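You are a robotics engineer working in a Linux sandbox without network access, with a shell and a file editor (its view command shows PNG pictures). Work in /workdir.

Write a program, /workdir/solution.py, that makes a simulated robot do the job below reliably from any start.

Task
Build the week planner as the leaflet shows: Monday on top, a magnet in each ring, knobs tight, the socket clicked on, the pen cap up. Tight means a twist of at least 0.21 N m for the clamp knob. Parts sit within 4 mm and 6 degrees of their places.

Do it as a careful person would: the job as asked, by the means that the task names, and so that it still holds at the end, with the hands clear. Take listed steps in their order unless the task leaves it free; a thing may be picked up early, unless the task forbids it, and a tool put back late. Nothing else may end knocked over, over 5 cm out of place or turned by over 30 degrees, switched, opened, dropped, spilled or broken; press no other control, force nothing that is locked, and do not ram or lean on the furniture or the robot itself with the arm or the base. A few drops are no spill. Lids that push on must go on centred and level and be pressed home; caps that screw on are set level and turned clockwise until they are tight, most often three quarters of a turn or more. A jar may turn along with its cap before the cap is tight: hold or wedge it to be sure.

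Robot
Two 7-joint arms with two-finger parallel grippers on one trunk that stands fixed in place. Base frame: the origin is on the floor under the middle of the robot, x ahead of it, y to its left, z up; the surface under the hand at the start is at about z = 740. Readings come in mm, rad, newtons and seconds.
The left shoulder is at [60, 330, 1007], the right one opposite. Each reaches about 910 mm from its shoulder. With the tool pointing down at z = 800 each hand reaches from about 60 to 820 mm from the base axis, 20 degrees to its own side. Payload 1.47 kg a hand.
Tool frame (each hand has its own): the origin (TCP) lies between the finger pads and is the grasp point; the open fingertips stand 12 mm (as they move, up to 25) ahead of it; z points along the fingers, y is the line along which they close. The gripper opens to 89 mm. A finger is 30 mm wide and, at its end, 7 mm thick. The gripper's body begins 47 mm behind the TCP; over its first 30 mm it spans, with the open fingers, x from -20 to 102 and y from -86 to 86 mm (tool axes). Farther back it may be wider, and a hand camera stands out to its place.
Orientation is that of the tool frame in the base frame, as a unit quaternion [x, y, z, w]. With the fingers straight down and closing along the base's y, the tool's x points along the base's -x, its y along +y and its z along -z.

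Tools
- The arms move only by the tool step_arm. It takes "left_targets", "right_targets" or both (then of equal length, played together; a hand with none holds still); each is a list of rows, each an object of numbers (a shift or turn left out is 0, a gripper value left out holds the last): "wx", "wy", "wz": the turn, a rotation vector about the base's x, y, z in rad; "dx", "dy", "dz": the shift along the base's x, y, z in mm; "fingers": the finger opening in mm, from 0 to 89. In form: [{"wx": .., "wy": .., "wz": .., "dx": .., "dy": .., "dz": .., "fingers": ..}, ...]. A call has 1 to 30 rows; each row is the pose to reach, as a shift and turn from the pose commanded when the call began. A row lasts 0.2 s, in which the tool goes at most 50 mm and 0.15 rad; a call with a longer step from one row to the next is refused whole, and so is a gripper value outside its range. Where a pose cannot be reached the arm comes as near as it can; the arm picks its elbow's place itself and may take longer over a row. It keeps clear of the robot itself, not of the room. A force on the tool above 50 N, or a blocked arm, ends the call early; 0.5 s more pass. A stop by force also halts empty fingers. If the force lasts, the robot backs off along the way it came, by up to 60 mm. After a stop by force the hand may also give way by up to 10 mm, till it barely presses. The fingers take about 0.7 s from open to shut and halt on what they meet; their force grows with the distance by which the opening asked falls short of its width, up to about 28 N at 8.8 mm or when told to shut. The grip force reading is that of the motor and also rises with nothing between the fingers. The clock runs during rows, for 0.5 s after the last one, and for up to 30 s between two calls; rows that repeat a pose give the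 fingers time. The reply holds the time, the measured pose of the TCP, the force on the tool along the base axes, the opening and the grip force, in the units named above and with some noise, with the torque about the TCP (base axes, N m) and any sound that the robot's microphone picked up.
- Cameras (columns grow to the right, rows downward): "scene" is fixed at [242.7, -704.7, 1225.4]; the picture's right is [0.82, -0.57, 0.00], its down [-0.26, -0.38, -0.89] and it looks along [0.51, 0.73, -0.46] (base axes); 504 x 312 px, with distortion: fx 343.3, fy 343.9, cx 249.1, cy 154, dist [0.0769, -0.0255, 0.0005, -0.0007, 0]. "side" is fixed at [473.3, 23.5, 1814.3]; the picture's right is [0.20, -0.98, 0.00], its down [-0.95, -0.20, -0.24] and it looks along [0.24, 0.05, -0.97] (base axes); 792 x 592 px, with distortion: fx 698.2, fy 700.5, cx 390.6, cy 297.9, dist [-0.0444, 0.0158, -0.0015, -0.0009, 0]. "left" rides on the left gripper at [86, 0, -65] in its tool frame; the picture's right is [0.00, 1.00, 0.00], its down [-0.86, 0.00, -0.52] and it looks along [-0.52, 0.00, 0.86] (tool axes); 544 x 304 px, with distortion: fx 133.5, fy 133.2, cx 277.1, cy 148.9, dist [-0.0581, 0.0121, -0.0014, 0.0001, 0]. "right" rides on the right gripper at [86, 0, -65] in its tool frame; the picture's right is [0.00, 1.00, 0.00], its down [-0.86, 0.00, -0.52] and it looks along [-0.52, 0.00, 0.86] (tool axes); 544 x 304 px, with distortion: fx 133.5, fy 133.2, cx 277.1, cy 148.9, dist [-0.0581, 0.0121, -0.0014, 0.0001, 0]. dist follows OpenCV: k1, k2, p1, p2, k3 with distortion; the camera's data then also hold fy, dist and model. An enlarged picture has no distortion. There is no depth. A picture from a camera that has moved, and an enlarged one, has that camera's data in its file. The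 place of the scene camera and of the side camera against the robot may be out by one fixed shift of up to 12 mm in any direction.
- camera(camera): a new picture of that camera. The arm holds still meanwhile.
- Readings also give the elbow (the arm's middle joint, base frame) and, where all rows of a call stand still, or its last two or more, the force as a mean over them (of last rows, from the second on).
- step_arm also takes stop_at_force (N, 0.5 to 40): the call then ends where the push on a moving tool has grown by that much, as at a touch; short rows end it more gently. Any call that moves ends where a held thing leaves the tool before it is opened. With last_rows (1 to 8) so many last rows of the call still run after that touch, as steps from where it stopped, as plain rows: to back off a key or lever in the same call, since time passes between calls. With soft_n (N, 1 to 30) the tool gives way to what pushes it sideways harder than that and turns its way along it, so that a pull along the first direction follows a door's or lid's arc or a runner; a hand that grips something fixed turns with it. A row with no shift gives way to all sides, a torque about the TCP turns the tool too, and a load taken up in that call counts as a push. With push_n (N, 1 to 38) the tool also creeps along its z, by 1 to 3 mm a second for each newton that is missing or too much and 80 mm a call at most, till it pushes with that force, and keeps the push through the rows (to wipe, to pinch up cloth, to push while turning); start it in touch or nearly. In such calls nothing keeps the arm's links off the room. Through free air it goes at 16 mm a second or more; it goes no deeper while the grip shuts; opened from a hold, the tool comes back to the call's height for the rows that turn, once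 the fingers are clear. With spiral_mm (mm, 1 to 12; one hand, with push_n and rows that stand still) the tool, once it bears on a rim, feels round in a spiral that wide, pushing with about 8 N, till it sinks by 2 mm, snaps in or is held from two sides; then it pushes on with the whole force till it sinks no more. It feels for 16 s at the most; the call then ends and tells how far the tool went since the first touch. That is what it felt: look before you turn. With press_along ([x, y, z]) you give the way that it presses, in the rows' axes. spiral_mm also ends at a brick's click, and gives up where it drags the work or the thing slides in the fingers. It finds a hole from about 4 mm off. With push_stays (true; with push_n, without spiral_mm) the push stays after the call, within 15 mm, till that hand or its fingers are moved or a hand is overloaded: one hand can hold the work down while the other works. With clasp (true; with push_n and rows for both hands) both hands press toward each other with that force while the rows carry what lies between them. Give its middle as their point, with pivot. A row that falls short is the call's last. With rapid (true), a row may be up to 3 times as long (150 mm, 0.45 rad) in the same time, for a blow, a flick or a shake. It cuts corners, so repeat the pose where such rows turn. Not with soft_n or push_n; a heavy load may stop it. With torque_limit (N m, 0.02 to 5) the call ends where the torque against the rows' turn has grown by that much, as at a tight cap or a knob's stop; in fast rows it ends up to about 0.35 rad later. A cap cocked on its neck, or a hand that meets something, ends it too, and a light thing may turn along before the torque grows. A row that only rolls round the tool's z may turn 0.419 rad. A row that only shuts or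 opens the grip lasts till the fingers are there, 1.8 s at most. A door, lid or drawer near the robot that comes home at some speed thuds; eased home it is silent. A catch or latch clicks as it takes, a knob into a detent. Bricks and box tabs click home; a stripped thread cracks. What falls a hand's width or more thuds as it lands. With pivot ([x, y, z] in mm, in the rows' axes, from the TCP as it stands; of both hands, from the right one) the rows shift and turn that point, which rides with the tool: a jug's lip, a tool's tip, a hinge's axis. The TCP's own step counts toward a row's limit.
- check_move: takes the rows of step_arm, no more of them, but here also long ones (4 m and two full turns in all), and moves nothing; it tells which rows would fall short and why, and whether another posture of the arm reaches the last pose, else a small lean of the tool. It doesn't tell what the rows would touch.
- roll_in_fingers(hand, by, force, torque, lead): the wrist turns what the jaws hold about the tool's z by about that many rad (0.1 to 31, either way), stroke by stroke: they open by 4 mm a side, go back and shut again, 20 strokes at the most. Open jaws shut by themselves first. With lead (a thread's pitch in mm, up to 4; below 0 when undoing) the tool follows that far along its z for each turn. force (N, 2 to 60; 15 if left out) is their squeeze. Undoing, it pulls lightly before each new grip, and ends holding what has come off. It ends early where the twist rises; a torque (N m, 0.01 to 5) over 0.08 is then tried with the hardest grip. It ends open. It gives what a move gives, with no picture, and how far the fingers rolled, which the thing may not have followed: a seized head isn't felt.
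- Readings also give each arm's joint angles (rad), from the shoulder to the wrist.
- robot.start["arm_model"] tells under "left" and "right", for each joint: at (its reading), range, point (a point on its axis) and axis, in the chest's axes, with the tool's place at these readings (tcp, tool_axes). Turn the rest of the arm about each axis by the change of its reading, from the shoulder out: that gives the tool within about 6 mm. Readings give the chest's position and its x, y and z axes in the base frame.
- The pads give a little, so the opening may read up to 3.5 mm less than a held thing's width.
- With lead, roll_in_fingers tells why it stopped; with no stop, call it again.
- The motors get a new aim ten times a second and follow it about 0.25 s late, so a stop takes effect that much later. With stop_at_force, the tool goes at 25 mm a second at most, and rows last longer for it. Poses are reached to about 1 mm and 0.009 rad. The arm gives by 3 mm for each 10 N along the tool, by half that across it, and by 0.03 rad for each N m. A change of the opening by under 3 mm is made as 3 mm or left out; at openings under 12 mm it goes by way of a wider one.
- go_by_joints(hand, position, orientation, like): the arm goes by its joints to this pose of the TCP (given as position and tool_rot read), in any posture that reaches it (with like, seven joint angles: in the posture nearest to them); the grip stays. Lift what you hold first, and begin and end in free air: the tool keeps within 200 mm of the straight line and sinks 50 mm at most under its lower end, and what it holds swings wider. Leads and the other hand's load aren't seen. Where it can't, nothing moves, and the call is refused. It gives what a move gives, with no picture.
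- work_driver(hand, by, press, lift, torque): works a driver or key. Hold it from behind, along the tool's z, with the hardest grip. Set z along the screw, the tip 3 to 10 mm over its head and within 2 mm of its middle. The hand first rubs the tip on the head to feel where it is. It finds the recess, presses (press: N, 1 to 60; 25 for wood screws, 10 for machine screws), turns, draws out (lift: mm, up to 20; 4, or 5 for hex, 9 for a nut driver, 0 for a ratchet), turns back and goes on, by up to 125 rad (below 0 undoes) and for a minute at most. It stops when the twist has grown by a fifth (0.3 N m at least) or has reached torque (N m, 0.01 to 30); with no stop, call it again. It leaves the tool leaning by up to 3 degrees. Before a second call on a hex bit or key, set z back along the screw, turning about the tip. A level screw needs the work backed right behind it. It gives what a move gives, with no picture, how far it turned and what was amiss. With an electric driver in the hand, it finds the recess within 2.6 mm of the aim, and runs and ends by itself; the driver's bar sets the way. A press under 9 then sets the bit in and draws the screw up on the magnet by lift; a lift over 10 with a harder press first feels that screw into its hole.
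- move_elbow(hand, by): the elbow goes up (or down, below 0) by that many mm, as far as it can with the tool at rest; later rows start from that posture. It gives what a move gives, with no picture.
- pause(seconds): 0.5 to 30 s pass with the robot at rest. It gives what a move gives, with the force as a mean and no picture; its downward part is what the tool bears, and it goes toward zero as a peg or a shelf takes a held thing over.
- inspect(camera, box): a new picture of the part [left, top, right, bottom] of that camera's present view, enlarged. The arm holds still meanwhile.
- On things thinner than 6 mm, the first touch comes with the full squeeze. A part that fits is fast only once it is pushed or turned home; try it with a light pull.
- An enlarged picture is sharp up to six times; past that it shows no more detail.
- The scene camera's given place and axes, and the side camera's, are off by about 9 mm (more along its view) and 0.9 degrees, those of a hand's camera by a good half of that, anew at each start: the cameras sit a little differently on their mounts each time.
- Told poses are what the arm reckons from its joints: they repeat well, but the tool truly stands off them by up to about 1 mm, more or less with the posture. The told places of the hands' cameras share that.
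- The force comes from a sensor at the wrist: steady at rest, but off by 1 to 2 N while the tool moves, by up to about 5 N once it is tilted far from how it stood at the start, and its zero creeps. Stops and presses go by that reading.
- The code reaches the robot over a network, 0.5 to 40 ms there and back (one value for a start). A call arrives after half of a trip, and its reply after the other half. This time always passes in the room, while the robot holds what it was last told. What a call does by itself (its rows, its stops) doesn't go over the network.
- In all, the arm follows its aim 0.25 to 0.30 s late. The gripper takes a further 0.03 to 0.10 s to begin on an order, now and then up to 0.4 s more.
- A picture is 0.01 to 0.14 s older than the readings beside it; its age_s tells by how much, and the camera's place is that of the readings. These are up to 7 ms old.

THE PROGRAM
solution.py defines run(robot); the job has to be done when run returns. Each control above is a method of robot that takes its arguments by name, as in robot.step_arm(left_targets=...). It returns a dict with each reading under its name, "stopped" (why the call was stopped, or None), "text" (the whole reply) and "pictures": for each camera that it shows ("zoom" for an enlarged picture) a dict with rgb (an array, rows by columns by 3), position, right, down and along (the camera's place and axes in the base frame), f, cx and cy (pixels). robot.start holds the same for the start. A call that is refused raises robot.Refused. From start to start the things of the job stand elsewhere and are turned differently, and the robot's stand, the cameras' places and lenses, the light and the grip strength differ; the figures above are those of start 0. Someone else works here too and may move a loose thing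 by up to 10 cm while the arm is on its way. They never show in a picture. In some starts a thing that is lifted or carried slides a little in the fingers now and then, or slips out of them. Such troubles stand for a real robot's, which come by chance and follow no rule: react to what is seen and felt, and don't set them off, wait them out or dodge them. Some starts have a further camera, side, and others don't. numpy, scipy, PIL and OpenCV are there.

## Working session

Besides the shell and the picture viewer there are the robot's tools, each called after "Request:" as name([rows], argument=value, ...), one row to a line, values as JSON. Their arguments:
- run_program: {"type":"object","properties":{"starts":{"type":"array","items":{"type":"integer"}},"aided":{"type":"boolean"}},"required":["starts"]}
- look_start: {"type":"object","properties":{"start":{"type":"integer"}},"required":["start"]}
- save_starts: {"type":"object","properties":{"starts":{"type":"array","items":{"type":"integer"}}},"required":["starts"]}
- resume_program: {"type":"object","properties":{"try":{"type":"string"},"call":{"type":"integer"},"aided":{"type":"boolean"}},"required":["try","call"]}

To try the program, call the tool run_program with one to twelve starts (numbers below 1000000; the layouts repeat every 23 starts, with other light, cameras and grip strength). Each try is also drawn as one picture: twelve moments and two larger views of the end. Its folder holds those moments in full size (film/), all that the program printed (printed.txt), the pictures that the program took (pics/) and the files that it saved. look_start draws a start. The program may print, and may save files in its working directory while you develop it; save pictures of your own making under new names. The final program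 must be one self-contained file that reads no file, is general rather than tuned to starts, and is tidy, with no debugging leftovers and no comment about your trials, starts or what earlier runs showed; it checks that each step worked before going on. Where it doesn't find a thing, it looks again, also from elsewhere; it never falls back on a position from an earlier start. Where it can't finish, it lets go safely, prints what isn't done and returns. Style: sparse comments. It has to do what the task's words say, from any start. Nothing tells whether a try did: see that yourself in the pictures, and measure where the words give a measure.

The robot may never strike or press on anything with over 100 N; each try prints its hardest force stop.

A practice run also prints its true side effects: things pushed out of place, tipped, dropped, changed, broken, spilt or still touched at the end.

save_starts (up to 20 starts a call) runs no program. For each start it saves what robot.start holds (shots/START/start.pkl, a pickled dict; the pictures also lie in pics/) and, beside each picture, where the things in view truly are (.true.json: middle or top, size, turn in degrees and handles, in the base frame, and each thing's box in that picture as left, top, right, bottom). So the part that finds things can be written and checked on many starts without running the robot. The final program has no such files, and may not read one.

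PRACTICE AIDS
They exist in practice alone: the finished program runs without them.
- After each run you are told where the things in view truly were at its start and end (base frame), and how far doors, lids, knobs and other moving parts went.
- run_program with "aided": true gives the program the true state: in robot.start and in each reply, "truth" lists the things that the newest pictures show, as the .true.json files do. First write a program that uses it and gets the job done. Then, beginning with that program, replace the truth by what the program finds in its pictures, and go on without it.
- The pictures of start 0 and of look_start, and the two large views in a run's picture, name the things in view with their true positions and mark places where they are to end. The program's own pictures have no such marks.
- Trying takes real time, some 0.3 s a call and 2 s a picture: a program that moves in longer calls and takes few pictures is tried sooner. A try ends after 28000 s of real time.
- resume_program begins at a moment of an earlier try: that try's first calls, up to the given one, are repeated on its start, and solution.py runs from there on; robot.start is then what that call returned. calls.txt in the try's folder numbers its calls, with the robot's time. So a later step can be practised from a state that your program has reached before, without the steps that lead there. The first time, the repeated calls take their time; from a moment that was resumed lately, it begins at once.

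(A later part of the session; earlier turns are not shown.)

```bash
cd /workdir; wc -l src/*
```

```text
  193 src/a_geometry.py
  149 src/b_arm.py
  193 src/c_vision.py
  190 src/d_kit.py
  270 src/e_motion.py
  115 src/f_survey.py
  144 src/g_plan.py
  402 src/h_handling.py
  214 src/i_job.py
 1870 total
```

```bash
cd /workdir; cat src/a_geometry.py src/b_arm.py
```

```text
"""Builds the week planner with two arms, guided by the hand cameras and the wrist force sensors."""
import itertools

import cv2
import numpy as np
from scipy.ndimage import maximum_filter1d
from scipy.spatial.transform import Rotation

TABLE = 740.0
MARGIN = 22.0
JOINT_WEIGHTS = np.array([1, 1, 0.8, 0.8, 0.55, 0.6, 0.35])

# ---------------------------------------------------------------- geometry

X, Y, Z = np.eye(3)


def unit(v):
    return v / np.maximum(np.linalg.norm(v, axis=-1, keepdims=True), 1e-9)


def turn(vector):
    return cv2.Rodrigues(np.asarray(vector, float))[0]


def turn_vector(R):
    return Rotation.from_matrix(R).as_rotvec()


def about(axis, degrees):
    return turn(np.asarray(axis, float) * np.radians(degrees))


def frame(position=(0, 0, 0), R=np.eye(3)):
    T = np.eye(4)
    T[:3, :3], T[:3, 3] = R, position
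    return T


def inverse(T):
    return frame(-T[:3, :3].T @ T[:3, 3], T[:3, :3].T)


def placed(T, points):
    return np.asarray(points, float) @ T[:3, :3].T + T[:3, 3]


def shifted(T, offset):
    return frame(T[:3, 3] + offset, T[:3, :3])


def turned(T, R, pivot):
    return frame(pivot + R @ (T[:3, 3] - pivot), R @ T[:3, :3])


def gap(A, B):
    """Distance in mm and angle in degrees between two poses."""
    cosine = np.clip((np.sum(A[:3, :3] * B[:3, :3]) - 1) / 2, -1, 1)
    return np.linalg.norm(A[:3, 3] - B[:3, 3]), np.degrees(np.arccos(cosine))


def heading(v):
    return np.degrees(np.arctan2(v[1], v[0]))


def tool_axes(yaw, pitch):
    """Fingers down and the camera toward yaw, then the fingers raised toward yaw by pitch."""
    return about(Z, yaw) @ about(Y, -pitch) @ np.diag([1.0, -1, -1])


class Shape:
    """Convex solids, and sample points on the edges that a camera can see of them."""

    def __init__(self, spacing=2.0):
        self.spacing, self.rows, self.solids, self.hulls = spacing, [], [], []

    def line(self, a, b, n1, n2, smooth=False):
        a, b = np.asarray(a, float), np.asarray(b, float)
        length = np.linalg.norm(b - a)
        count = max(1, int(length / self.spacing))
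        for s in (np.arange(count) + 0.5) / count:
            self.rows.append(np.r_[a + s * (b - a), (b - a) / length, n1, n2, smooth])
        return self

    def loop(self, points, normal):
        for a, b in zip(points, np.roll(points, -1, 0)):
            self.line(a, b, normal, normal)
        return self

    def solid(self, low, high, smooth=False, rims=(True, True)):
        sides = unit(np.cross(np.roll(low, -1, 0) - low, high - low))
        up = unit(np.cross(low[1] - low[0], low[2] - low[1]))
        for i in range(len(low)):
            self.line(low[i], high[i], sides[i - 1], sides[i], smooth)
            for ring, cap, shown in zip((low, high), (-up, up), rims):
                self.line(ring[i - 1], ring[i], sides[i - 1], cap, not shown)
        normals = np.vstack([sides, -up, up])
        self.solids.append((normals, np.sum(normals * np.vstack([low, low[0], high[0]]), 1)))
        self.hulls.append(np.vstack([low, high]))
        return self

    def box(self, x, y, z):
        return self.solid(rectangle(x, y, z[0]), rectangle(x, y, z[1]))

    def cone(self, r, z, centre=(0, 0), rims=(True, True)):
        return self.solid(circle(r[0], z[0], centre), circle(r[1], z[1], centre), True, rims)

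    def include(self, other, T):
        R = T[:3, :3]
        self.rows += [np.r_[placed(T, row[:3]), (row[3:12].reshape(3, 3) @ R.T).ravel(), row[12]] for row in other.rows]
        self.solids += [(normals @ R.T, offsets + normals @ R.T @ T[:3, 3]) for normals, offsets in other.solids]
        self.hulls += [placed(T, hull) for hull in other.hulls]

    def done(self):
        rows = np.array(self.rows)
        self.points, self.tangents, self.n1, self.n2 = np.split(rows[:, :12], 4, 1)
        self.smooth = rows[:, 12] > 0
        self.corners = np.vstack(self.hulls or [self.points])
        self.low, self.high = self.corners.min(0), self.corners.max(0)
        self.middle = (self.low + self.high) / 2
        self.boxes = Boxes.spanning([np.c_[hull.min(0), hull.max(0)] for hull in self.hulls])
        return self


def rectangle(x, y, z):
    return np.array([(x[0], y[0], z), (x[1], y[0], z), (x[1], y[1], z), (x[0], y[1], z)], float)


def circle(radius, z, centre=(0, 0), count=32):
    a = np.arange(count) * 2 * np.pi / count
    return np.c_[centre[0] + radius * np.cos(a), centre[1] + radius * np.sin(a), np.full(count, z)]


def hidden(points, eye, solids, margin):
    """Which points have one of the convex solids, grown by margin, between them and the eye."""
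    result = np.zeros(len(points), bool)
    for normals, offsets in solids:
        room, rate = offsets + margin - points @ normals.T, (eye - points) @ normals.T
        t = room / np.where(np.abs(rate) < 1e-9, 1e-9, rate)
        enter, leave = np.where(rate <= -1e-9, t, 0).max(1), np.where(rate > -1e-9, t, 1).min(1)
        result |= np.maximum(enter, 0) < np.minimum(leave, 1)
    return result


class Boxes:
    """Oriented boxes: centres, axes as columns, half sizes."""

    def __init__(self, centres, axes, halves):
        self.centres, self.axes, self.halves = centres, axes, halves

    @staticmethod
    def spanning(limits):
        limits = np.array(limits, float).reshape(-1, 3, 2)
        return Boxes(limits.mean(2), np.tile(np.eye(3), (len(limits), 1, 1)), np.ptp(limits, axis=2) / 2)

    @staticmethod
    def join(groups):
        groups = [Boxes.spanning([])] + list(groups)
        return Boxes(*(np.concatenate([getattr(g, k) for g in groups]) for k in ('centres', 'axes', 'halves')))

    def at(self, T):
        return Boxes(placed(T, self.centres), T[:3, :3] @ self.axes, self.halves)

    def only(self, chosen):
        return Boxes(self.centres[chosen], self.axes[chosen], self.halves[chosen])

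    def local(self, points):
        return (points[None] - self.centres[:, None]) @ self.axes

    def distances(self, points):
        """From each box (rows) to each point (columns)."""
        return np.linalg.norm(np.maximum(np.abs(self.local(points)) - self.halves[:, None], 0), axis=2)

    def clearance(self, other, enough=30.0):
        """Smallest gap between the two sets by separating axes; below zero where they overlap."""
        near = other.distances(self.centres) - np.linalg.norm(self.halves, axis=1) < enough
        j, i = np.nonzero(near)
        if not len(i):
            return enough
        A, B = self.axes[i].transpose(0, 2, 1), other.axes[j].transpose(0, 2, 1)
        axes = unit(np.concatenate([A, B, np.cross(A[:, :, None], B[:, None]).reshape(-1, 9, 3)], 1))
        apart = np.abs(axes @ (self.centres[i] - other.centres[j])[..., None])
        extent = (np.abs(axes @ self.axes[i]) @ self.halves[i][..., None]
                  + np.abs(axes @ other.axes[j]) @ other.halves[j][..., None])
        gaps = np.where(np.abs(axes).sum(2) > 0.5, (apart - extent)[..., 0], -np.inf)
        return min(enough, gaps.max(1).min())

    def hide(self, points, eye, margin):
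        start, size = self.local(points), self.halves[:, None] + margin
        ray = self.local(eye[None]) - start
        ray = np.where(np.abs(ray) < 1e-9, 1e-9, ray)
        a, b = (-size - start) / ray, (size - start) / ray
        return (np.maximum(np.minimum(a, b).max(2), 0) < np.minimum(np.maximum(a, b).min(2), 1)).any(0)


# ---------------------------------------------------------------- the arms

class Trouble(Exception):
    """A step did not go as planned."""


def finger_advance(opening):
    return np.sqrt(55 ** 2 - (opening / 2 - 9) ** 2) - 42.04


def fingertip(opening):
    return 11.5 + finger_advance(opening)


def gripper_boxes(opening):
    a, tip = opening / 2, fingertip(opening)
    finger = np.array([[(-16, 16), (a, a + 7), (tip - 42, tip)],
                       [(-8.5, 8.5), (a + 7, a + 14.5), (tip - 45, tip - 8)],
                       [(-14.5, 14.5), (min(a + 3, 14), a + 18), (-47, min(tip - 38, -36 if a > 25 else 0))],
                       [(-7, 7), (a + 14, a + 32), (-60, tip - 42)],
                       [(-7, 7), (a + 14, 57 + 0.34 * opening), (-85, tip - 54)]])
    body = [[(-24, 24), (-53, 53), (-80, -45)], [(-36, 36), (-53, 53), (-150, -80)],
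            [(-59, -30), (-25, 25), (-120, -78)], [(70, 111), (-16, 16), (-100, -58)],
            [(36, 80), (-7, 7), (-125, -85)]]
    return Boxes.spanning(np.concatenate([finger, finger * [[1], [-1], [1]], body]))


def finger_outline(opening):
    """Edges of the two fingers that the hand's own camera sees against the table."""
    lines = [((15.91, 6.9, -2 if opening > 70 else 1), (15.91, 6.9, 7.5), X, Y),
             ((15.18, 2.6, 10.21), (15.18, 6.2, 10.21), X, Z), ((-10, 0, 10.54), (10, 0, 10.54), -Y, Z),
             ((-14.53, 0, -25), (-14.53, 0, 6), -Y, -X)]
    if opening < 70:
        lines.append(((8.07, 13.79, -18), (8.07, 13.79, -4), X, Y))
    if opening < 30:
        lines.append(((5.51, 9, 2.82), (5.51, 12, 2.82), X, Z))
    shape, offset = Shape(1.0), np.array([0, opening / 2, finger_advance(opening)])
    for (a, b, n1, n2), mirror in itertools.product(lines, ([1, 1, 1], [1, -1, 1])):
        shape.line((a + offset) * mirror, (b + offset) * mirror, n1 * mirror, n2 * mirror)
    return shape.done()


def spin(axis, angles):
    """Rotation matrices about one axis, for an array of angles."""
    K, angles = np.cross(np.eye(3), axis), np.asarray(angles)[..., None, None]
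    return np.eye(3) + np.sin(angles) * K + (1 - np.cos(angles)) * (K @ K)


class Chain:
    """Kinematics of one arm, kept as it stands with all joints at zero."""

    def __init__(self, model, chest):
        self.points, self.axes = placed(chest, model['point']), unit(np.array(model['axis'])) @ chest[:3, :3].T
        self.tool = chest @ frame(model['tcp'], Rotation.from_matrix(np.array(model['tool_axes']).T).as_matrix())
        self.tool, self.points, self.axes = (v[0] for v in self.forward(-np.array(model['at']))[:3])
        self.limits = np.array(model['range']) + [0.1, -0.1]
        self.limits[3, 0], self.limits[5] = 0.72, np.clip(self.limits[5], -1.45, 2.3)
        shoulder, elbow, wrist = self.points[[1, 3, 5]]
        flange = placed(self.tool, [0, 0, -150])
        self.balls = [(2, (shoulder + elbow) / 2, 70), (3, elbow, 70), (3, wrist - [-30, 0, 260], 65),
                      (4, wrist - [0, 0, 170], 62), (4, wrist - [0, 0, 85], 68), (4, wrist, 72),
                      (5, flange - [0, 0, 95], 62), (5, flange - [0, 0, 35], 50)]

    def forward(self, q):
        """For rows of joint angles: tool poses, joint points, joint axes and the links' motions."""
        q = np.atleast_2d(q)
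        G, links = np.tile(np.eye(4), (len(q), 1, 1)), []
        for point, axis, angles in zip(self.points, self.axes, q.T):
            step = np.tile(np.eye(4), (len(q), 1, 1))
            step[:, :3, :3] = spin(axis, angles)
            step[:, :3, 3] = point - step[:, :3, :3] @ point
            G = G @ step
            links.append(G)
        links = np.stack(links, 1)
        points = np.einsum('njab,jb->nja', links[..., :3, :3], self.points) + links[..., :3, 3]
        return G @ self.tool, points, np.einsum('njab,jb->nja', links[..., :3, :3], self.axes), links

    def jacobians(self, q):
        T, points, axes, _ = self.forward(q)
        return T, np.concatenate([np.cross(axes, T[:, None, :3, 3] - points) / 300, axes], 2).transpose(0, 2, 1)

    def agility(self, q):
        return np.linalg.svd(self.jacobians(q)[1], compute_uv=False)[:, -1]

    def spheres(self, links):
        centres = [links[:, i, :3, :3] @ centre + links[:, i, :3, 3] for i, centre, _ in self.balls]
        return np.stack(centres, 1), np.array([radius for _, _, radius in self.balls])

    def postures(self, T):
        """All postures that give this tool pose, in closed form over a range of the last joint."""
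        signs = np.sign(self.axes @ (Y + Z))
        shoulder, elbow, wrist = self.points[[1, 3, 5]]
        last = np.linspace(*self.limits[6], 120)
        G = T @ inverse(self.tool)
        R6 = G[:3, :3] @ spin(self.axes[6], -last)
        span = placed(G, self.points[6]) + R6 @ (wrist - self.points[6]) - shoulder
        upper, fore = elbow - shoulder, wrist - elbow
        a, b = np.linalg.norm(upper), np.linalg.norm(fore)
        bend = (np.sum(span ** 2, 1) - a * a - b * b) / (2 * a * b)
        q4 = np.arccos(np.clip(bend, -1, 1)) + np.arctan2(upper[0], upper[2]) - np.arctan2(fore[0], fore[2])
        R4 = spin(Y, q4)
        u, u0, hinge = unit(span), unit(upper + R4 @ fore), R6[:, :, 1]
        lead, tilt = np.sum(R4[:, :, 2] * u0, 1), np.sum(hinge * u, 1)
        m0, e = unit(R4[:, :, 2] - lead[:, None] * u0), unit(hinge - tilt[:, None] * u)
        swivel = -lead * tilt / np.sqrt(np.maximum((1 - lead ** 2) * (1 - tilt ** 2), 1e-12))
        found = []
        for side, fold in itertools.product((1, -1), repeat=2):
            m = swivel[:, None] * e + side * np.sqrt(np.maximum(1 - swivel ** 2, 0))[:, None] * np.cross(u, e)
            R3 = np.stack([u, m, np.cross(u, m)], 2) @ np.stack([u0, m0, np.cross(u0, m0)], 1)
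            M = (R3 @ R4).transpose(0, 2, 1) @ R6
            q = np.c_[np.arctan2(fold * R3[:, 1, 2], fold * R3[:, 0, 2]), fold * np.arccos(np.clip(R3[:, 2, 2], -1, 1)),
                      np.arctan2(fold * R3[:, 2, 1], -fold * R3[:, 2, 0]), q4, np.arctan2(-M[:, 0, 1], M[:, 1, 1]),
                      np.arctan2(-M[:, 2, 0], M[:, 2, 2]), last * signs[6]] * signs
            q[:, 5] = (q[:, 5] + 2) % (2 * np.pi) - 2
            found.append(q[(np.abs(bend) < 1) & (np.abs(swivel) < 1) & (self.margins(q) > 0)])
        return np.vstack(found)

    def margins(self, q):
        return np.minimum(q - self.limits[:, 0], self.limits[:, 1] - q).min(-1)

    def follow(self, q, poses):
        """Where rows of postures get to when the tool runs through the poses; and whether they manage."""
        q, good, trail = np.array(q), np.ones(len(q), bool), []
        for goal in poses:
            for _ in range(3):
                T, J = self.jacobians(q)
                error = np.c_[(goal[:3, 3] - T[:, :3, 3]) / 300,
                              turn_vector(goal[:3, :3] @ T[:, :3, :3].transpose(0, 2, 1))]
                Jt = J.transpose(0, 2, 1)
                q = q + (Jt @ np.linalg.solve(J @ Jt + 2e-4 * np.eye(6), error[..., None]))[..., 0]
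            good &= (np.linalg.norm(error, axis=1) < 0.004) & (self.margins(q) > 0.005)
            trail.append(q)
        return np.stack(trail, 1), good

    def discomfort(self, q):
        elbow = self.forward(q)[1][:, 3] - self.points[1]
        inward = -elbow[:, 1] * np.sign(self.points[1, 1])
        return (0.25 / (self.agility(q) + 0.01) + 0.15 / (self.margins(q).clip(0) + 0.08)
                + (np.maximum(120 - elbow[:, 2], 0) / 120) ** 2 + (np.maximum(inward - 60, 0) / 110) ** 2
                + 0.3 * np.maximum(np.abs(q[:, 0]) - 1.2, 0) + 0.3 * np.maximum(np.abs(q[:, 2]) - 1.5, 0))


def between(A, B, step=25.0, degrees=6.0):
    """Evenly spaced poses on the straight way from A, ending with B."""
    shift, twist = B[:3, 3] - A[:3, 3], turn_vector(B[:3, :3] @ A[:3, :3].T)
    count = int(np.ceil(max(np.linalg.norm(shift) / step, np.degrees(np.linalg.norm(twist)) / degrees, 1e-6)))
    return [frame(A[:3, 3] + s * shift, turn(s * twist) @ A[:3, :3]) for s in np.arange(1, count + 1) / count]
```

```bash
cd /workdir; cat src/c_vision.py src/d_kit.py
```

```text
# ---------------------------------------------------------------- pictures

# Hue and its tolerance in degrees, then the ranges of saturation and of brightness against the table's.
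COLOURS = {
    'red': (0, 14, 0.45, 2, 0.35, 3), 'orange': (29, 10, 0.38, 2, 0.6, 3), 'yellow': (53, 9, 0.36, 2, 0.6, 3),
    'green': (113, 22, 0.235, 0.65, 0.7, 3), 'teal': (176, 13, 0.40, 2, 0.3, 3), 'blue': (208, 14, 0.22, 0.75, 0.8, 3),
    'navy': (220, 20, 0.19, 0.8, 0.12, 1.1), 'purple': (274, 18, 0.35, 2, 0.35, 3), 'pink': (341, 14, 0.18, 0.55, 0.6, 3),
    'wood': (38, 24, 0.08, 0.32, 0.5, 1.8), 'table': (123, 38, 0.05, 0.26, 0.3, 1.9),
    'dark': (None, 0, -1, 0.3, -1, 0.92), 'light': (None, 0, -1, 0.15, 0.8, 9), 'grey': (None, 0, -1, 0.3, -1, 9),
}
TABLE_COLOUR = np.array([0.87, 1.0, 0.88])


def colour_match(image, colour, shade=1.0):
    image = image.astype(np.float32)
    hue, saturation, value = np.moveaxis(cv2.cvtColor(image, cv2.COLOR_RGB2HSV), -1, 0)
    centre, tolerance, pale, vivid, dim, bright = COLOURS[colour]
    if centre is None:
        slack = (0.022 + 0.016 * value - image[..., 1] + np.maximum(image[..., 0], image[..., 2])) / 0.025
    else:
        slack = (tolerance - np.abs((hue - centre + 180) % 360 - 180)) / 6
    slack = np.min([slack, (vivid - saturation) / 0.05, (saturation - pale) / 0.05,
                    (value - dim * shade) / 0.12, (bright - value) / 0.12], 0)
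    return np.clip(slack + 0.5, 0, 1).astype(np.float32)


class View:
    """An undistorted picture, with the camera's pose and the boxes that stand in its way."""

    def __init__(self, picture, pose, white):
        self.rgb, self.pose, self.white, self.blockers = picture['rgb'], pose, white, Boxes.join([])
        self.f, self.centre = picture['f'], np.array([picture['cx'], picture['cy']])
        self.size = np.array(self.rgb.shape[1::-1])
        self.image = cv2.GaussianBlur(self.rgb.astype(np.float32), (0, 0), 0.6)
        self.tones, self.shade = {}, 1.0

    @property
    def eye(self):
        return self.pose[:3, 3]

    def project(self, points):
        local = (points - self.eye) @ self.pose[:3, :3]
        return local[..., :2] / np.maximum(local[..., 2:], 1e-3) * self.f + self.centre

    def rays(self, pixels):
        flat = (np.asarray(pixels, float) - self.centre) / self.f
        return np.concatenate([flat, np.ones_like(flat[..., :1])], -1) @ self.pose[:3, :3].T

    def on_level(self, pixels, z):
        rays = self.rays(pixels)
        return self.eye + rays * (z - self.eye[2]) / np.minimum(rays[..., 2:], -1e-3)

    def inside(self, pixels, border=3):
        return np.all((pixels >= border) & (pixels < self.size - border), -1)

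    def sees(self, points):
        return self.inside(self.project(points)) & ~self.blockers.hide(points, self.eye, 0.3)

    def block(self, boxes):
        self.blockers = boxes.only(boxes.distances(self.eye[None])[:, 0] > 25)
        return self

    def values(self, image, points):
        return sample(image, self.project(points)[None])[0]

    def tone(self, colour):
        """How well each pixel matches the named colour, from 0 to 1."""
        if colour not in self.tones:
            self.tones[colour] = colour_match(self.image / self.white, colour, self.shade)
        return self.tones[colour]


def sample(image, pixels):
    pixels = pixels.astype(np.float32)
    return cv2.remap(image, pixels[..., 0], pixels[..., 1], cv2.INTER_LINEAR, borderMode=cv2.BORDER_REPLICATE)


class Trace:
    """The edges that a view should show of a shape, and the edges that it does show across them."""

    def __init__(self, shape, T, view, colour, axes, pivot, sigma, reach=None):
        eye = placed(inverse(T), view.eye)
        sight = unit(eye - shape.points)
        a, b = np.sum(sight * shape.n1, 1), np.sum(sight * shape.n2, 1)
        outline = (a > 0) != (b > 0)
        points = placed(T, shape.points)
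        index = np.nonzero(np.where(shape.smooth, outline, np.maximum(a, b) > 0.03))[0]
        index = index[view.sees(points[index])]
        index = index[~hidden(shape.points[index], eye, shape.solids, -0.25)]
        index = index[::1 + len(index) // 600]
        self.count = len(index)
        if not self.count:
            return
        points, R = points[index], T[:3, :3]
        self.pixels = pixels = view.project(points)
        along = view.project(points + 0.1 * shape.tangents[index] @ R.T) - pixels
        self.weight = np.minimum(np.linalg.norm(along, axis=1) * 10 * shape.spacing / 2.5, 1)
        along = unit(along)
        across = np.c_[-along[:, 1], along[:, 0]]
        outward = view.project(points + 0.1 * (shape.n1 + shape.n2)[index] @ R.T) - pixels
        across *= np.where(np.sum(outward * across, 1) < 0, -1, 1)[:, None]
        motions = [np.broadcast_to(axis, points.shape) for axis in axes.T]
        motions += [np.cross(axis, points - pivot) * np.pi / 180 for axis in axes.T]
        rates = [np.sum((view.project(points + 0.01 * m) - pixels) * across, 1) * 100 for m in motions]
        self.rates = np.stack(rates + [outline[index] * view.f / ((points - view.eye) @ view.pose[:3, 2])], 1)
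        if reach is None:
            reach = np.clip(3 * np.percentile(np.linalg.norm(self.rates * sigma, axis=1), 90), 4, 60)
        self.reach = reach = int(np.ceil(reach))
        steps = np.arange(-reach - 1, reach + 1.1, 0.5)
        grid = pixels[:, None] + steps[:, None] * across[:, None]
        profile = sum(sample(view.image, grid + k * along[:, None]) for k in (-1.5, 0, 1.5)) / 3
        faint = 0.03 * np.linalg.norm(profile[:, 2:-2], axis=2) + 2.5
        slope = np.linalg.norm(profile[:, 2:] - profile[:, :-2], axis=2)
        left, middle, right = slope[:, :-2], slope[:, 1:-1], slope[:, 2:]
        self.offsets = steps[2:-2] + 0.25 * (left - right) / np.minimum(left - 2 * middle + right, -1e-6)
        self.peaks = ((middle >= left) & (middle > right)) * middle ** 2 / (middle ** 2 + faint ** 2)
        if colour:
            grid, doubt = grid[:, 2:-2], 0.25 if colour == 'light' else 0.5
            inner, outer = (sample(view.tone(colour), grid + k * across[:, None]) for k in (-2, 2))
            self.peaks *= np.where(outline[index, None], (0.15 + 0.85 * inner) * (1 - doubt * outer),
                                   0.15 + 0.55 * np.maximum(inner, outer))

    def votes(self, moves, slack):
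        spread = maximum_filter1d(self.peaks, 1 + 4 * int(slack), axis=1)
        spread = cv2.blur(spread, (1 + 2 * int(slack), 1)) * (self.weight * self.stake)[:, None]
        column = np.clip(np.rint((moves @ self.rates.T + self.reach) * 2), 0, 4 * self.reach).astype(int)
        return spread[np.arange(self.count), column].sum(1)

    def match(self, move, slack):
        error = self.offsets - (self.rates @ move)[:, None]
        strength = self.peaks / (1 + (error / slack) ** 2) ** 2
        rows, best = np.arange(self.count), strength.argmax(1)
        return self.offsets[rows, best], strength[rows, best] * self.weight


class Fit:
    """The pose near a guess at which a shape's edges lie on the edges in the views.

    shots pairs the shape with each view. sigma tells how far the guess may be out: along the axes in mm,
    then about them in degrees. A seventh unknown lets the whole outline look a little fat or thin.
    """

    def __init__(self, shots, guess, sigma, colour=None, axes=np.eye(3), pivot=None):
        self.sigma = sigma = np.maximum(np.r_[sigma, 0.2], 1e-3)
        self.pose, self.score, self.count, self.spread = guess, 0.0, 0, sigma
        pivot = placed(guess, shots[0][0].middle) if pivot is None else pivot
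        total = np.zeros(7)
        for reach, slacks in ((None, (2, 1.5, 1)), (5, (2, 1, 0.7)), (3, (0.7, 0.5, 0.5))):
            traces = [Trace(shape, self.pose, view, colour, axes, pivot, sigma, reach) for shape, view in shots]
            self.traces = traces = [trace for trace in traces if trace.count]
            self.count = sum(trace.weight.sum() for trace in traces)
            if self.count < 4:
                self.score = 0.0
                return
            self.share_out()
            starts = self.search() if reach is None else [np.zeros(7)]
            move = max((self.descend(start, total, slacks) for start in starts), key=lambda r: r[0])[1]
            self.pose = shifted(turned(self.pose, turn(axes @ np.radians(move[3:6])), pivot), axes @ move[:3])
            pivot, total = pivot + axes @ move[:3], np.r_[(total + move)[:6], 0]
        self.score = sum(trace.match(move, 1.5)[1] @ trace.stake for trace in traces) / self.count

    def share_out(self):
        """Gives more say to edges that alone fix a direction, such as the ends of a long part."""
        H = np.diag(self.sigma ** -2.0) + sum(t.rates.T @ (t.rates * t.weight[:, None]) for t in self.traces)
        levers = [np.sum(t.rates @ np.linalg.inv(H) * t.rates, 1) for t in self.traces]
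        mean = sum(lever @ t.weight for lever, t in zip(levers, self.traces)) / self.count
        for lever, trace in zip(levers, self.traces):
            trace.stake = 0.5 + 0.5 * lever / mean

    def search(self):
        random = np.random.default_rng(0)
        moves = np.vstack([np.zeros(7), random.normal(size=(1500, 7)) * self.sigma * 1.2])
        slack = max(1, max(trace.reach for trace in self.traces) // 10)
        for scale in (0.3, 0.12, 0):
            votes = sum(trace.votes(moves, slack) for trace in self.traces) / self.count
            best = moves[np.argsort(0.003 * np.sum((moves / self.sigma) ** 2, 1) - votes)[:12]]
            moves = np.vstack([best, np.repeat(best, 50, 0) + random.normal(size=(600, 7)) * self.sigma * scale])
            slack = max(1, slack // 2)
        return np.vstack([best[:3], np.zeros(7)])

    def descend(self, move, total, slacks):
        for slack in np.repeat(slacks, 2):
            H, g, support = np.diag(self.sigma ** -2.0), -total / self.sigma ** 2, 0
            for trace in self.traces:
                offsets, weights = trace.match(move, slack)
                H = H + 2 * trace.rates.T @ (trace.rates * weights[:, None])
                g = g + 2 * trace.rates.T @ (weights * offsets)
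                support += weights @ trace.stake
            move = np.linalg.solve(H, g)
        self.spread = np.sqrt(np.diag(np.linalg.inv(H)))
        return support / self.count - 0.003 * np.sum(((total + move) / self.sigma) ** 2), move


# ---------------------------------------------------------------- the kit

DAYS = {'Friday': 'orange', 'Thursday': 'pink', 'Wednesday': 'blue', 'Tuesday': 'green', 'Monday': 'yellow'}
RIDGE_Y, RIDGE_TOP, PLATE_TOP, HOLE_X, STUD_X = 20.0, 40.0, 16.0, 115.0, 119.5
POST_FOOT, POST_BODY, POST_LENGTH, STRIP_HEIGHT = 6.0, 187.0, 221.0, 30.0
RAIL_TOP, POCKET_FLOOR, SOCKET_TOP, PEN_FLOOR, RACK_FLOOR = 213.0, 8.0, 64.0, 25.0, 4.0
POCKET, SOCKET_STUD = (-59.6, -30.7), (112.0, -35.0)


class Hold:
    """A way to pinch a part: the tool's pose in the part's frame, and the width between the pads.

    A loose part may also be met with the tool leaning, as the closing fingers then turn it into line.
    """

    def __init__(self, tool, width, cost, leans=()):
        self.tool, self.width, self.cost, self.leans = tool, width, cost, leans


class Kind:
    """What a sort of part looks like, how it can lie on the table and how it can be held."""

    def __init__(self, shape, colour, ups, round_=False, rolls=2, symmetry=1, shiny=False, cradle=0.0):
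        self.shape, self.colour, self.round, self.shiny = shape.done(), colour, round_, shiny
        self.holds, self.marks, self.ups, self.cradle = [], [], [unit(np.array(up, float)) for up in ups], cradle
        self.long = long = Z if round_ else np.eye(3)[np.argmax(shape.high - shape.low)]
        self.slender = (shape.high - shape.low) @ long > 5 * np.median(shape.high - shape.low)
        across = X if long[2] else Z
        self.lookalikes = [turned(np.eye(4), about(across, flip) @ about(long, roll), shape.middle)
                           for roll in np.arange(0, 360, 360 / rolls) for flip in (0, 180)]
        self.spins = [frame(R=about(Z, angle)) for angle in np.arange(0, 360, 360 / (24 if round_ else symmetry))]
        cloud = np.random.default_rng(0).uniform(shape.low, shape.high, (400, 3))
        self.inner = cloud[np.any([(cloud @ n.T < d - 1).all(1) for n, d in shape.solids], 0)][:80]

    def pinch(self, axis, width, points, toward, spread, depths, cost=0.0, leans=()):
        """Adds holds that close along the axis, the fingers pointing within spread degrees of toward."""
        opened = gripper_boxes(min(width + 7, 89))
        for angle, sign, (k, depth) in itertools.product(range(-spread, min(spread + 1, 180), 15), (1, -1),
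                                                         enumerate(depths)):
            z = about(axis, angle) @ toward
            R = np.c_[np.cross(sign * axis, z), sign * axis, z]
            for point in np.array(points, float):
                tool = frame(point + z * (depth - fingertip(width)), R)
                if opened.at(tool).clearance(self.shape.boxes) > 0.4:
                    askew = abs((angle + 45) % 90 - 45) / 90
                    lever = np.linalg.norm(point - self.shape.middle) / 70
                    leaning = [turned(tool, about(self.long, s * lean), point) for lean in leans for s in (1, -1)]
                    self.holds.append(Hold(tool, width, cost + 0.5 * k + askew + lever ** 2, leaning))
        return self

    def mark(self, x, y, z, normal, look, expected=1.0):
        """Adds a patch that shows a colour, or print, and so tells lookalike poses apart."""
        points = np.random.default_rng(0).uniform(*np.transpose([x, y, z]), (60, 3))
        self.marks.append((points[points[:, 0].argsort()], normal, look, expected))
        return self

    def resting(self, up, x=0.0, y=0.0, yaw=0.0):
        """The pose on the table with this side up and, at yaw 0, the longest side along x."""
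        along = np.eye(3)[np.argmax((self.shape.high - self.shape.low) * (np.abs(up) < 0.5))]
        side = unit(np.cross(up, Z if self.round and abs(up[2]) < 0.5 else along))
        R = about(Z, yaw) @ np.array([np.cross(side, up), side, up])
        middle = R @ self.shape.middle
        return frame((x - middle[0], y - middle[1], TABLE - np.min(self.shape.corners @ up)), R)

    def mismatch(self, T, views):
        """How badly the marks in sight agree with this pose, and how many of them are in sight."""
        errors = []
        for (points, normal, look, expected), view in itertools.product(self.marks, views):
            points = placed(T, points)
            sight = unit(view.eye - points[0])
            if self.round:
                points = points + self.shape.high[0] * unit(sight - T[:3, 2] * (sight @ T[:3, 2]))
            seen = view.sees(points)
            if seen.mean() > 0.7 and (normal is None or sight @ T[:3, :3] @ normal > 0.45):
                if look == 'print':
                    light = view.values(view.image, points[seen]).sum(1)
                    value = np.clip((np.abs(np.diff(light)).mean() / (light.mean() + 20) - 0.04) / 0.08, 0, 1)
                else:
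                    value = view.values(view.tone(look), points[seen]).mean()
                errors.append(abs(value - expected))
        return np.mean(errors) if errors else 0.3, len(errors)

    def slid(self, T, view):
        """The pose, shifted along a long part's length, at which its colour ends where the part does."""
        low, high = np.sort(self.shape.hulls[0] @ self.long)[[0, -1]]
        section = self.inner - np.outer(self.inner @ self.long, self.long)
        depth = np.outer(np.linspace(0, 14, len(section)), self.long)
        within = np.vstack([section + low * self.long + depth, section + high * self.long - depth])
        beyond = np.vstack([section + low * self.long - depth, section + high * self.long + depth])

        def contrast(shift):
            pose = T @ frame(shift * self.long)
            bare = beyond[~hidden(beyond, placed(inverse(pose), view.eye), self.shape.solids[:1], 0)]
            tones = [(view.values(view.tone(self.colour), p) - 0.5) @ view.sees(p) if len(p) else 0
                     for p in (placed(pose, within), placed(pose, bare))]
            return tones[0] - tones[1] - 0.15 * abs(shift) - 12 * (shift != 0)

        return T @ frame(max(range(-60, 61, 2), key=contrast) * self.long)

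    def fill(self, T, views):
        """The share of the part's outline that has its colour."""
        points = placed(T, self.inner)
        tones = np.concatenate([view.values(view.tone(self.colour), points)[view.sees(points)] for view in views])
        return tones.mean() if len(tones) > 5 else 0.0


def base_kind():
    shape = Shape(3).box((-135, 135), (-60, 1), (1.9, 15)).box((-135, 135), (39, 60), (1.9, 15))
    shape.box((-135, 135), (1, 39), (1.9, 39.2)).cone((7, 7), (15, 23.4), SOCKET_STUD, (False, True))
    for x in (-HOLE_X, HOLE_X):
        shape.loop(rectangle((x - 11.2, x + 11.2), (RIDGE_Y - 11.2, RIDGE_Y + 11.2), 38.2), Z)
    shape.loop(rectangle((POCKET[0] - 36.6, POCKET[0] + 36.6), (POCKET[1] - 17.6, POCKET[1] + 17.6), 15), Z)
    kind = Kind(shape, 'dark', [Z], rolls=1)
    kind.lookalikes = [np.eye(4), frame(R=about(Z, 180))]
    shape.corners[shape.corners[:, 2] < 2, 2] = 0
    return kind.pinch(Y, 38, [(x, RIDGE_Y, 28) for x in (-30, 0, 30)], -Z, 45, (7, 3, -1))


def post_kind():
    shape = Shape().box((-10.9, 10.9), (-10.9, 10.9), (0, POST_BODY))
    shape.cone((3.7, 3.7), (POST_BODY, POST_LENGTH - 0.4), (HOLE_X - STUD_X, 0), (False, True))
    for y in (-3.7, 3.7):
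        shape.line((10.9, y, 0), (10.9, y, POST_BODY), X, X)
        for z, normal in ((0, -Z), (POST_BODY, Z)):
            shape.line((10.9, y, z), (2.5, y, z), normal, normal)
    kind = Kind(shape, 'light', [Y], rolls=4, shiny=True)
    kind.mark((-5.5, -3.5), (-1, 1), (194, 215), None, 'grey')
    kind.mark((3, 7), (-1, 1), (196, 215), None, 'grey', 0).mark((-7, 7), (-7, 7), (5, 25), None, 'grey')
    for axis in (X, Y):
        kind.pinch(axis, 22, [(0, 0, z) for z in (85, 110, 135)], np.cross(axis, Z), 180, (7, 2))
        kind.pinch(axis, 22, [(0, 0, 170)], -Z, 30, (6,))
    return kind


def strip_kind(colour):
    kind = Kind(Shape(3).box((-111.6, 111.6), (-3, 3), (0.3, 29.6)), colour, [Z, Y])
    for x, normal in itertools.product((-1, 1), (-Y, Y)):
        kind.mark(sorted((97 * x, 78 * x)), 3 * normal[[1, 1]], (9, 21), normal, 'print', x < 0 and normal[1] < 0)
    kind.pinch(Y, 6, [(x, 0, 24) for x in range(-90, 91, 15)], -Z, 30, (8, 3), 0, (15, 30))
    for face in (Y, -Y):
        kind.pinch(Z, 30, [(x, 0, 15) for x in (-100, -85, -60, -35, 35, 60, 85, 100)], face, 15, (1.4, 0), 1.0, (3, 6))
    return kind


def rail_kind():
    shape = Shape(3).box((-135, 135), (-10.9, 10.9), (0.3, 19.6))
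    for x, (z, normal) in itertools.product((-STUD_X, STUD_X), ((0.3, -Z), (19.6, Z))):
        shape.loop(circle(6.1, z, (x, 0), 16), normal)
    kind = Kind(shape, 'navy', [Z], rolls=4, symmetry=2)
    for side in (-1, 1):
        kind.mark((-70, 70), (11 * side,) * 2, (6, 14), side * Y, 'print')
        kind.mark((-70, 70), (-4, 4), (10 + 10 * side,) * 2, side * Z, 'print', 0)
    points = [(x, 0, 10) for x in (-60, -30, 0, 30, 60)]
    return kind.pinch(Y, 22, points, -Z, 45, (6, 1, -4)).pinch(Z, 20, points, Y, 180, (7,), 1.5)


def knob_kind():
    shape = Shape(1.5).cone((15, 15), (0.3, 12.6)).loop(circle(5.25, 12.6), Z).loop(circle(5.25, 0.3), -Z)
    return Kind(shape, 'dark', [Z, X], True, 1).pinch(Y, 30, [(0, 0, 6.5)], -Z, 180, (3.5, -2, -6))


def magnet_kind():
    shape = Shape(1.5).cone((11, 11), (0, 3.4))
    for radii, heights in (((11, 6.9), (3.4, 6)), ((6.9, 6.9), (6, 16.7)), ((6.9, 8), (16.7, 18.6))):
        shape.cone(radii, heights, rims=(False, False))
    shape.cone((8, 8), (18.6, 22.6), rims=(False, True))
    return Kind(shape, 'red', [Z, (1, 0, 0.16)], True, 1).pinch(Y, 16, [(0, 0, 20)], -Z, 105, (11, 7, 4))


def eraser_kind():
    shape = Shape().box((-35, 35), (-16.7, 16.7), (0.3, 4)).box((-35, 35), (-16.7, 16.7), (4, 25.5))
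    kind = Kind(shape, 'light', [Z, Y], symmetry=2).mark((-25, 25), (-10, 10), (26, 26), Z, 'light')
    kind.mark((-25, 25), (-10, 10), (0, 0), -Z, 'light', 0)
    for side in (-1, 1):
        kind.mark((-25, 25), (17 * side,) * 2, (0.5, 3), side * Y, 'light', 0)
    kind.pinch(X, 70, [(0, 0, 17)], -Z, 180, (8, 3, -3))
    return kind.pinch(Y, 33, [(0, 0, 15)], -Z, 180, (9, 3, -3)).pinch(Z, 26, [(0, 0, 13)], Y, 180, (9, 3))


def socket_kind():
    shape = Shape(1.5).cone((12.9, 12.9), (0.2, 47.8)).loop(circle(8.7, 47.8), Z).loop(circle(7, 0.2), -Z)
    return Kind(shape, 'teal', [Z, X], True, 1).pinch(Y, 26, [(0, 0, 34)], -Z, 180, (10, 5))


def pen_kind():
    shape = Shape().cone((7.75, 7.75), (0.5, 133.3)).cone((7.75, 7.75), (94, 100))
    kind = Kind(shape, 'purple', [X], True, 1, cradle=3.0).mark((-2, 2), (-2, 2), (96, 98), None, 'purple', 0)
    return kind.pinch(Y, 16, [(0, 0, z) for z in (67, 82)], -Z, 180, (4, 1))
```

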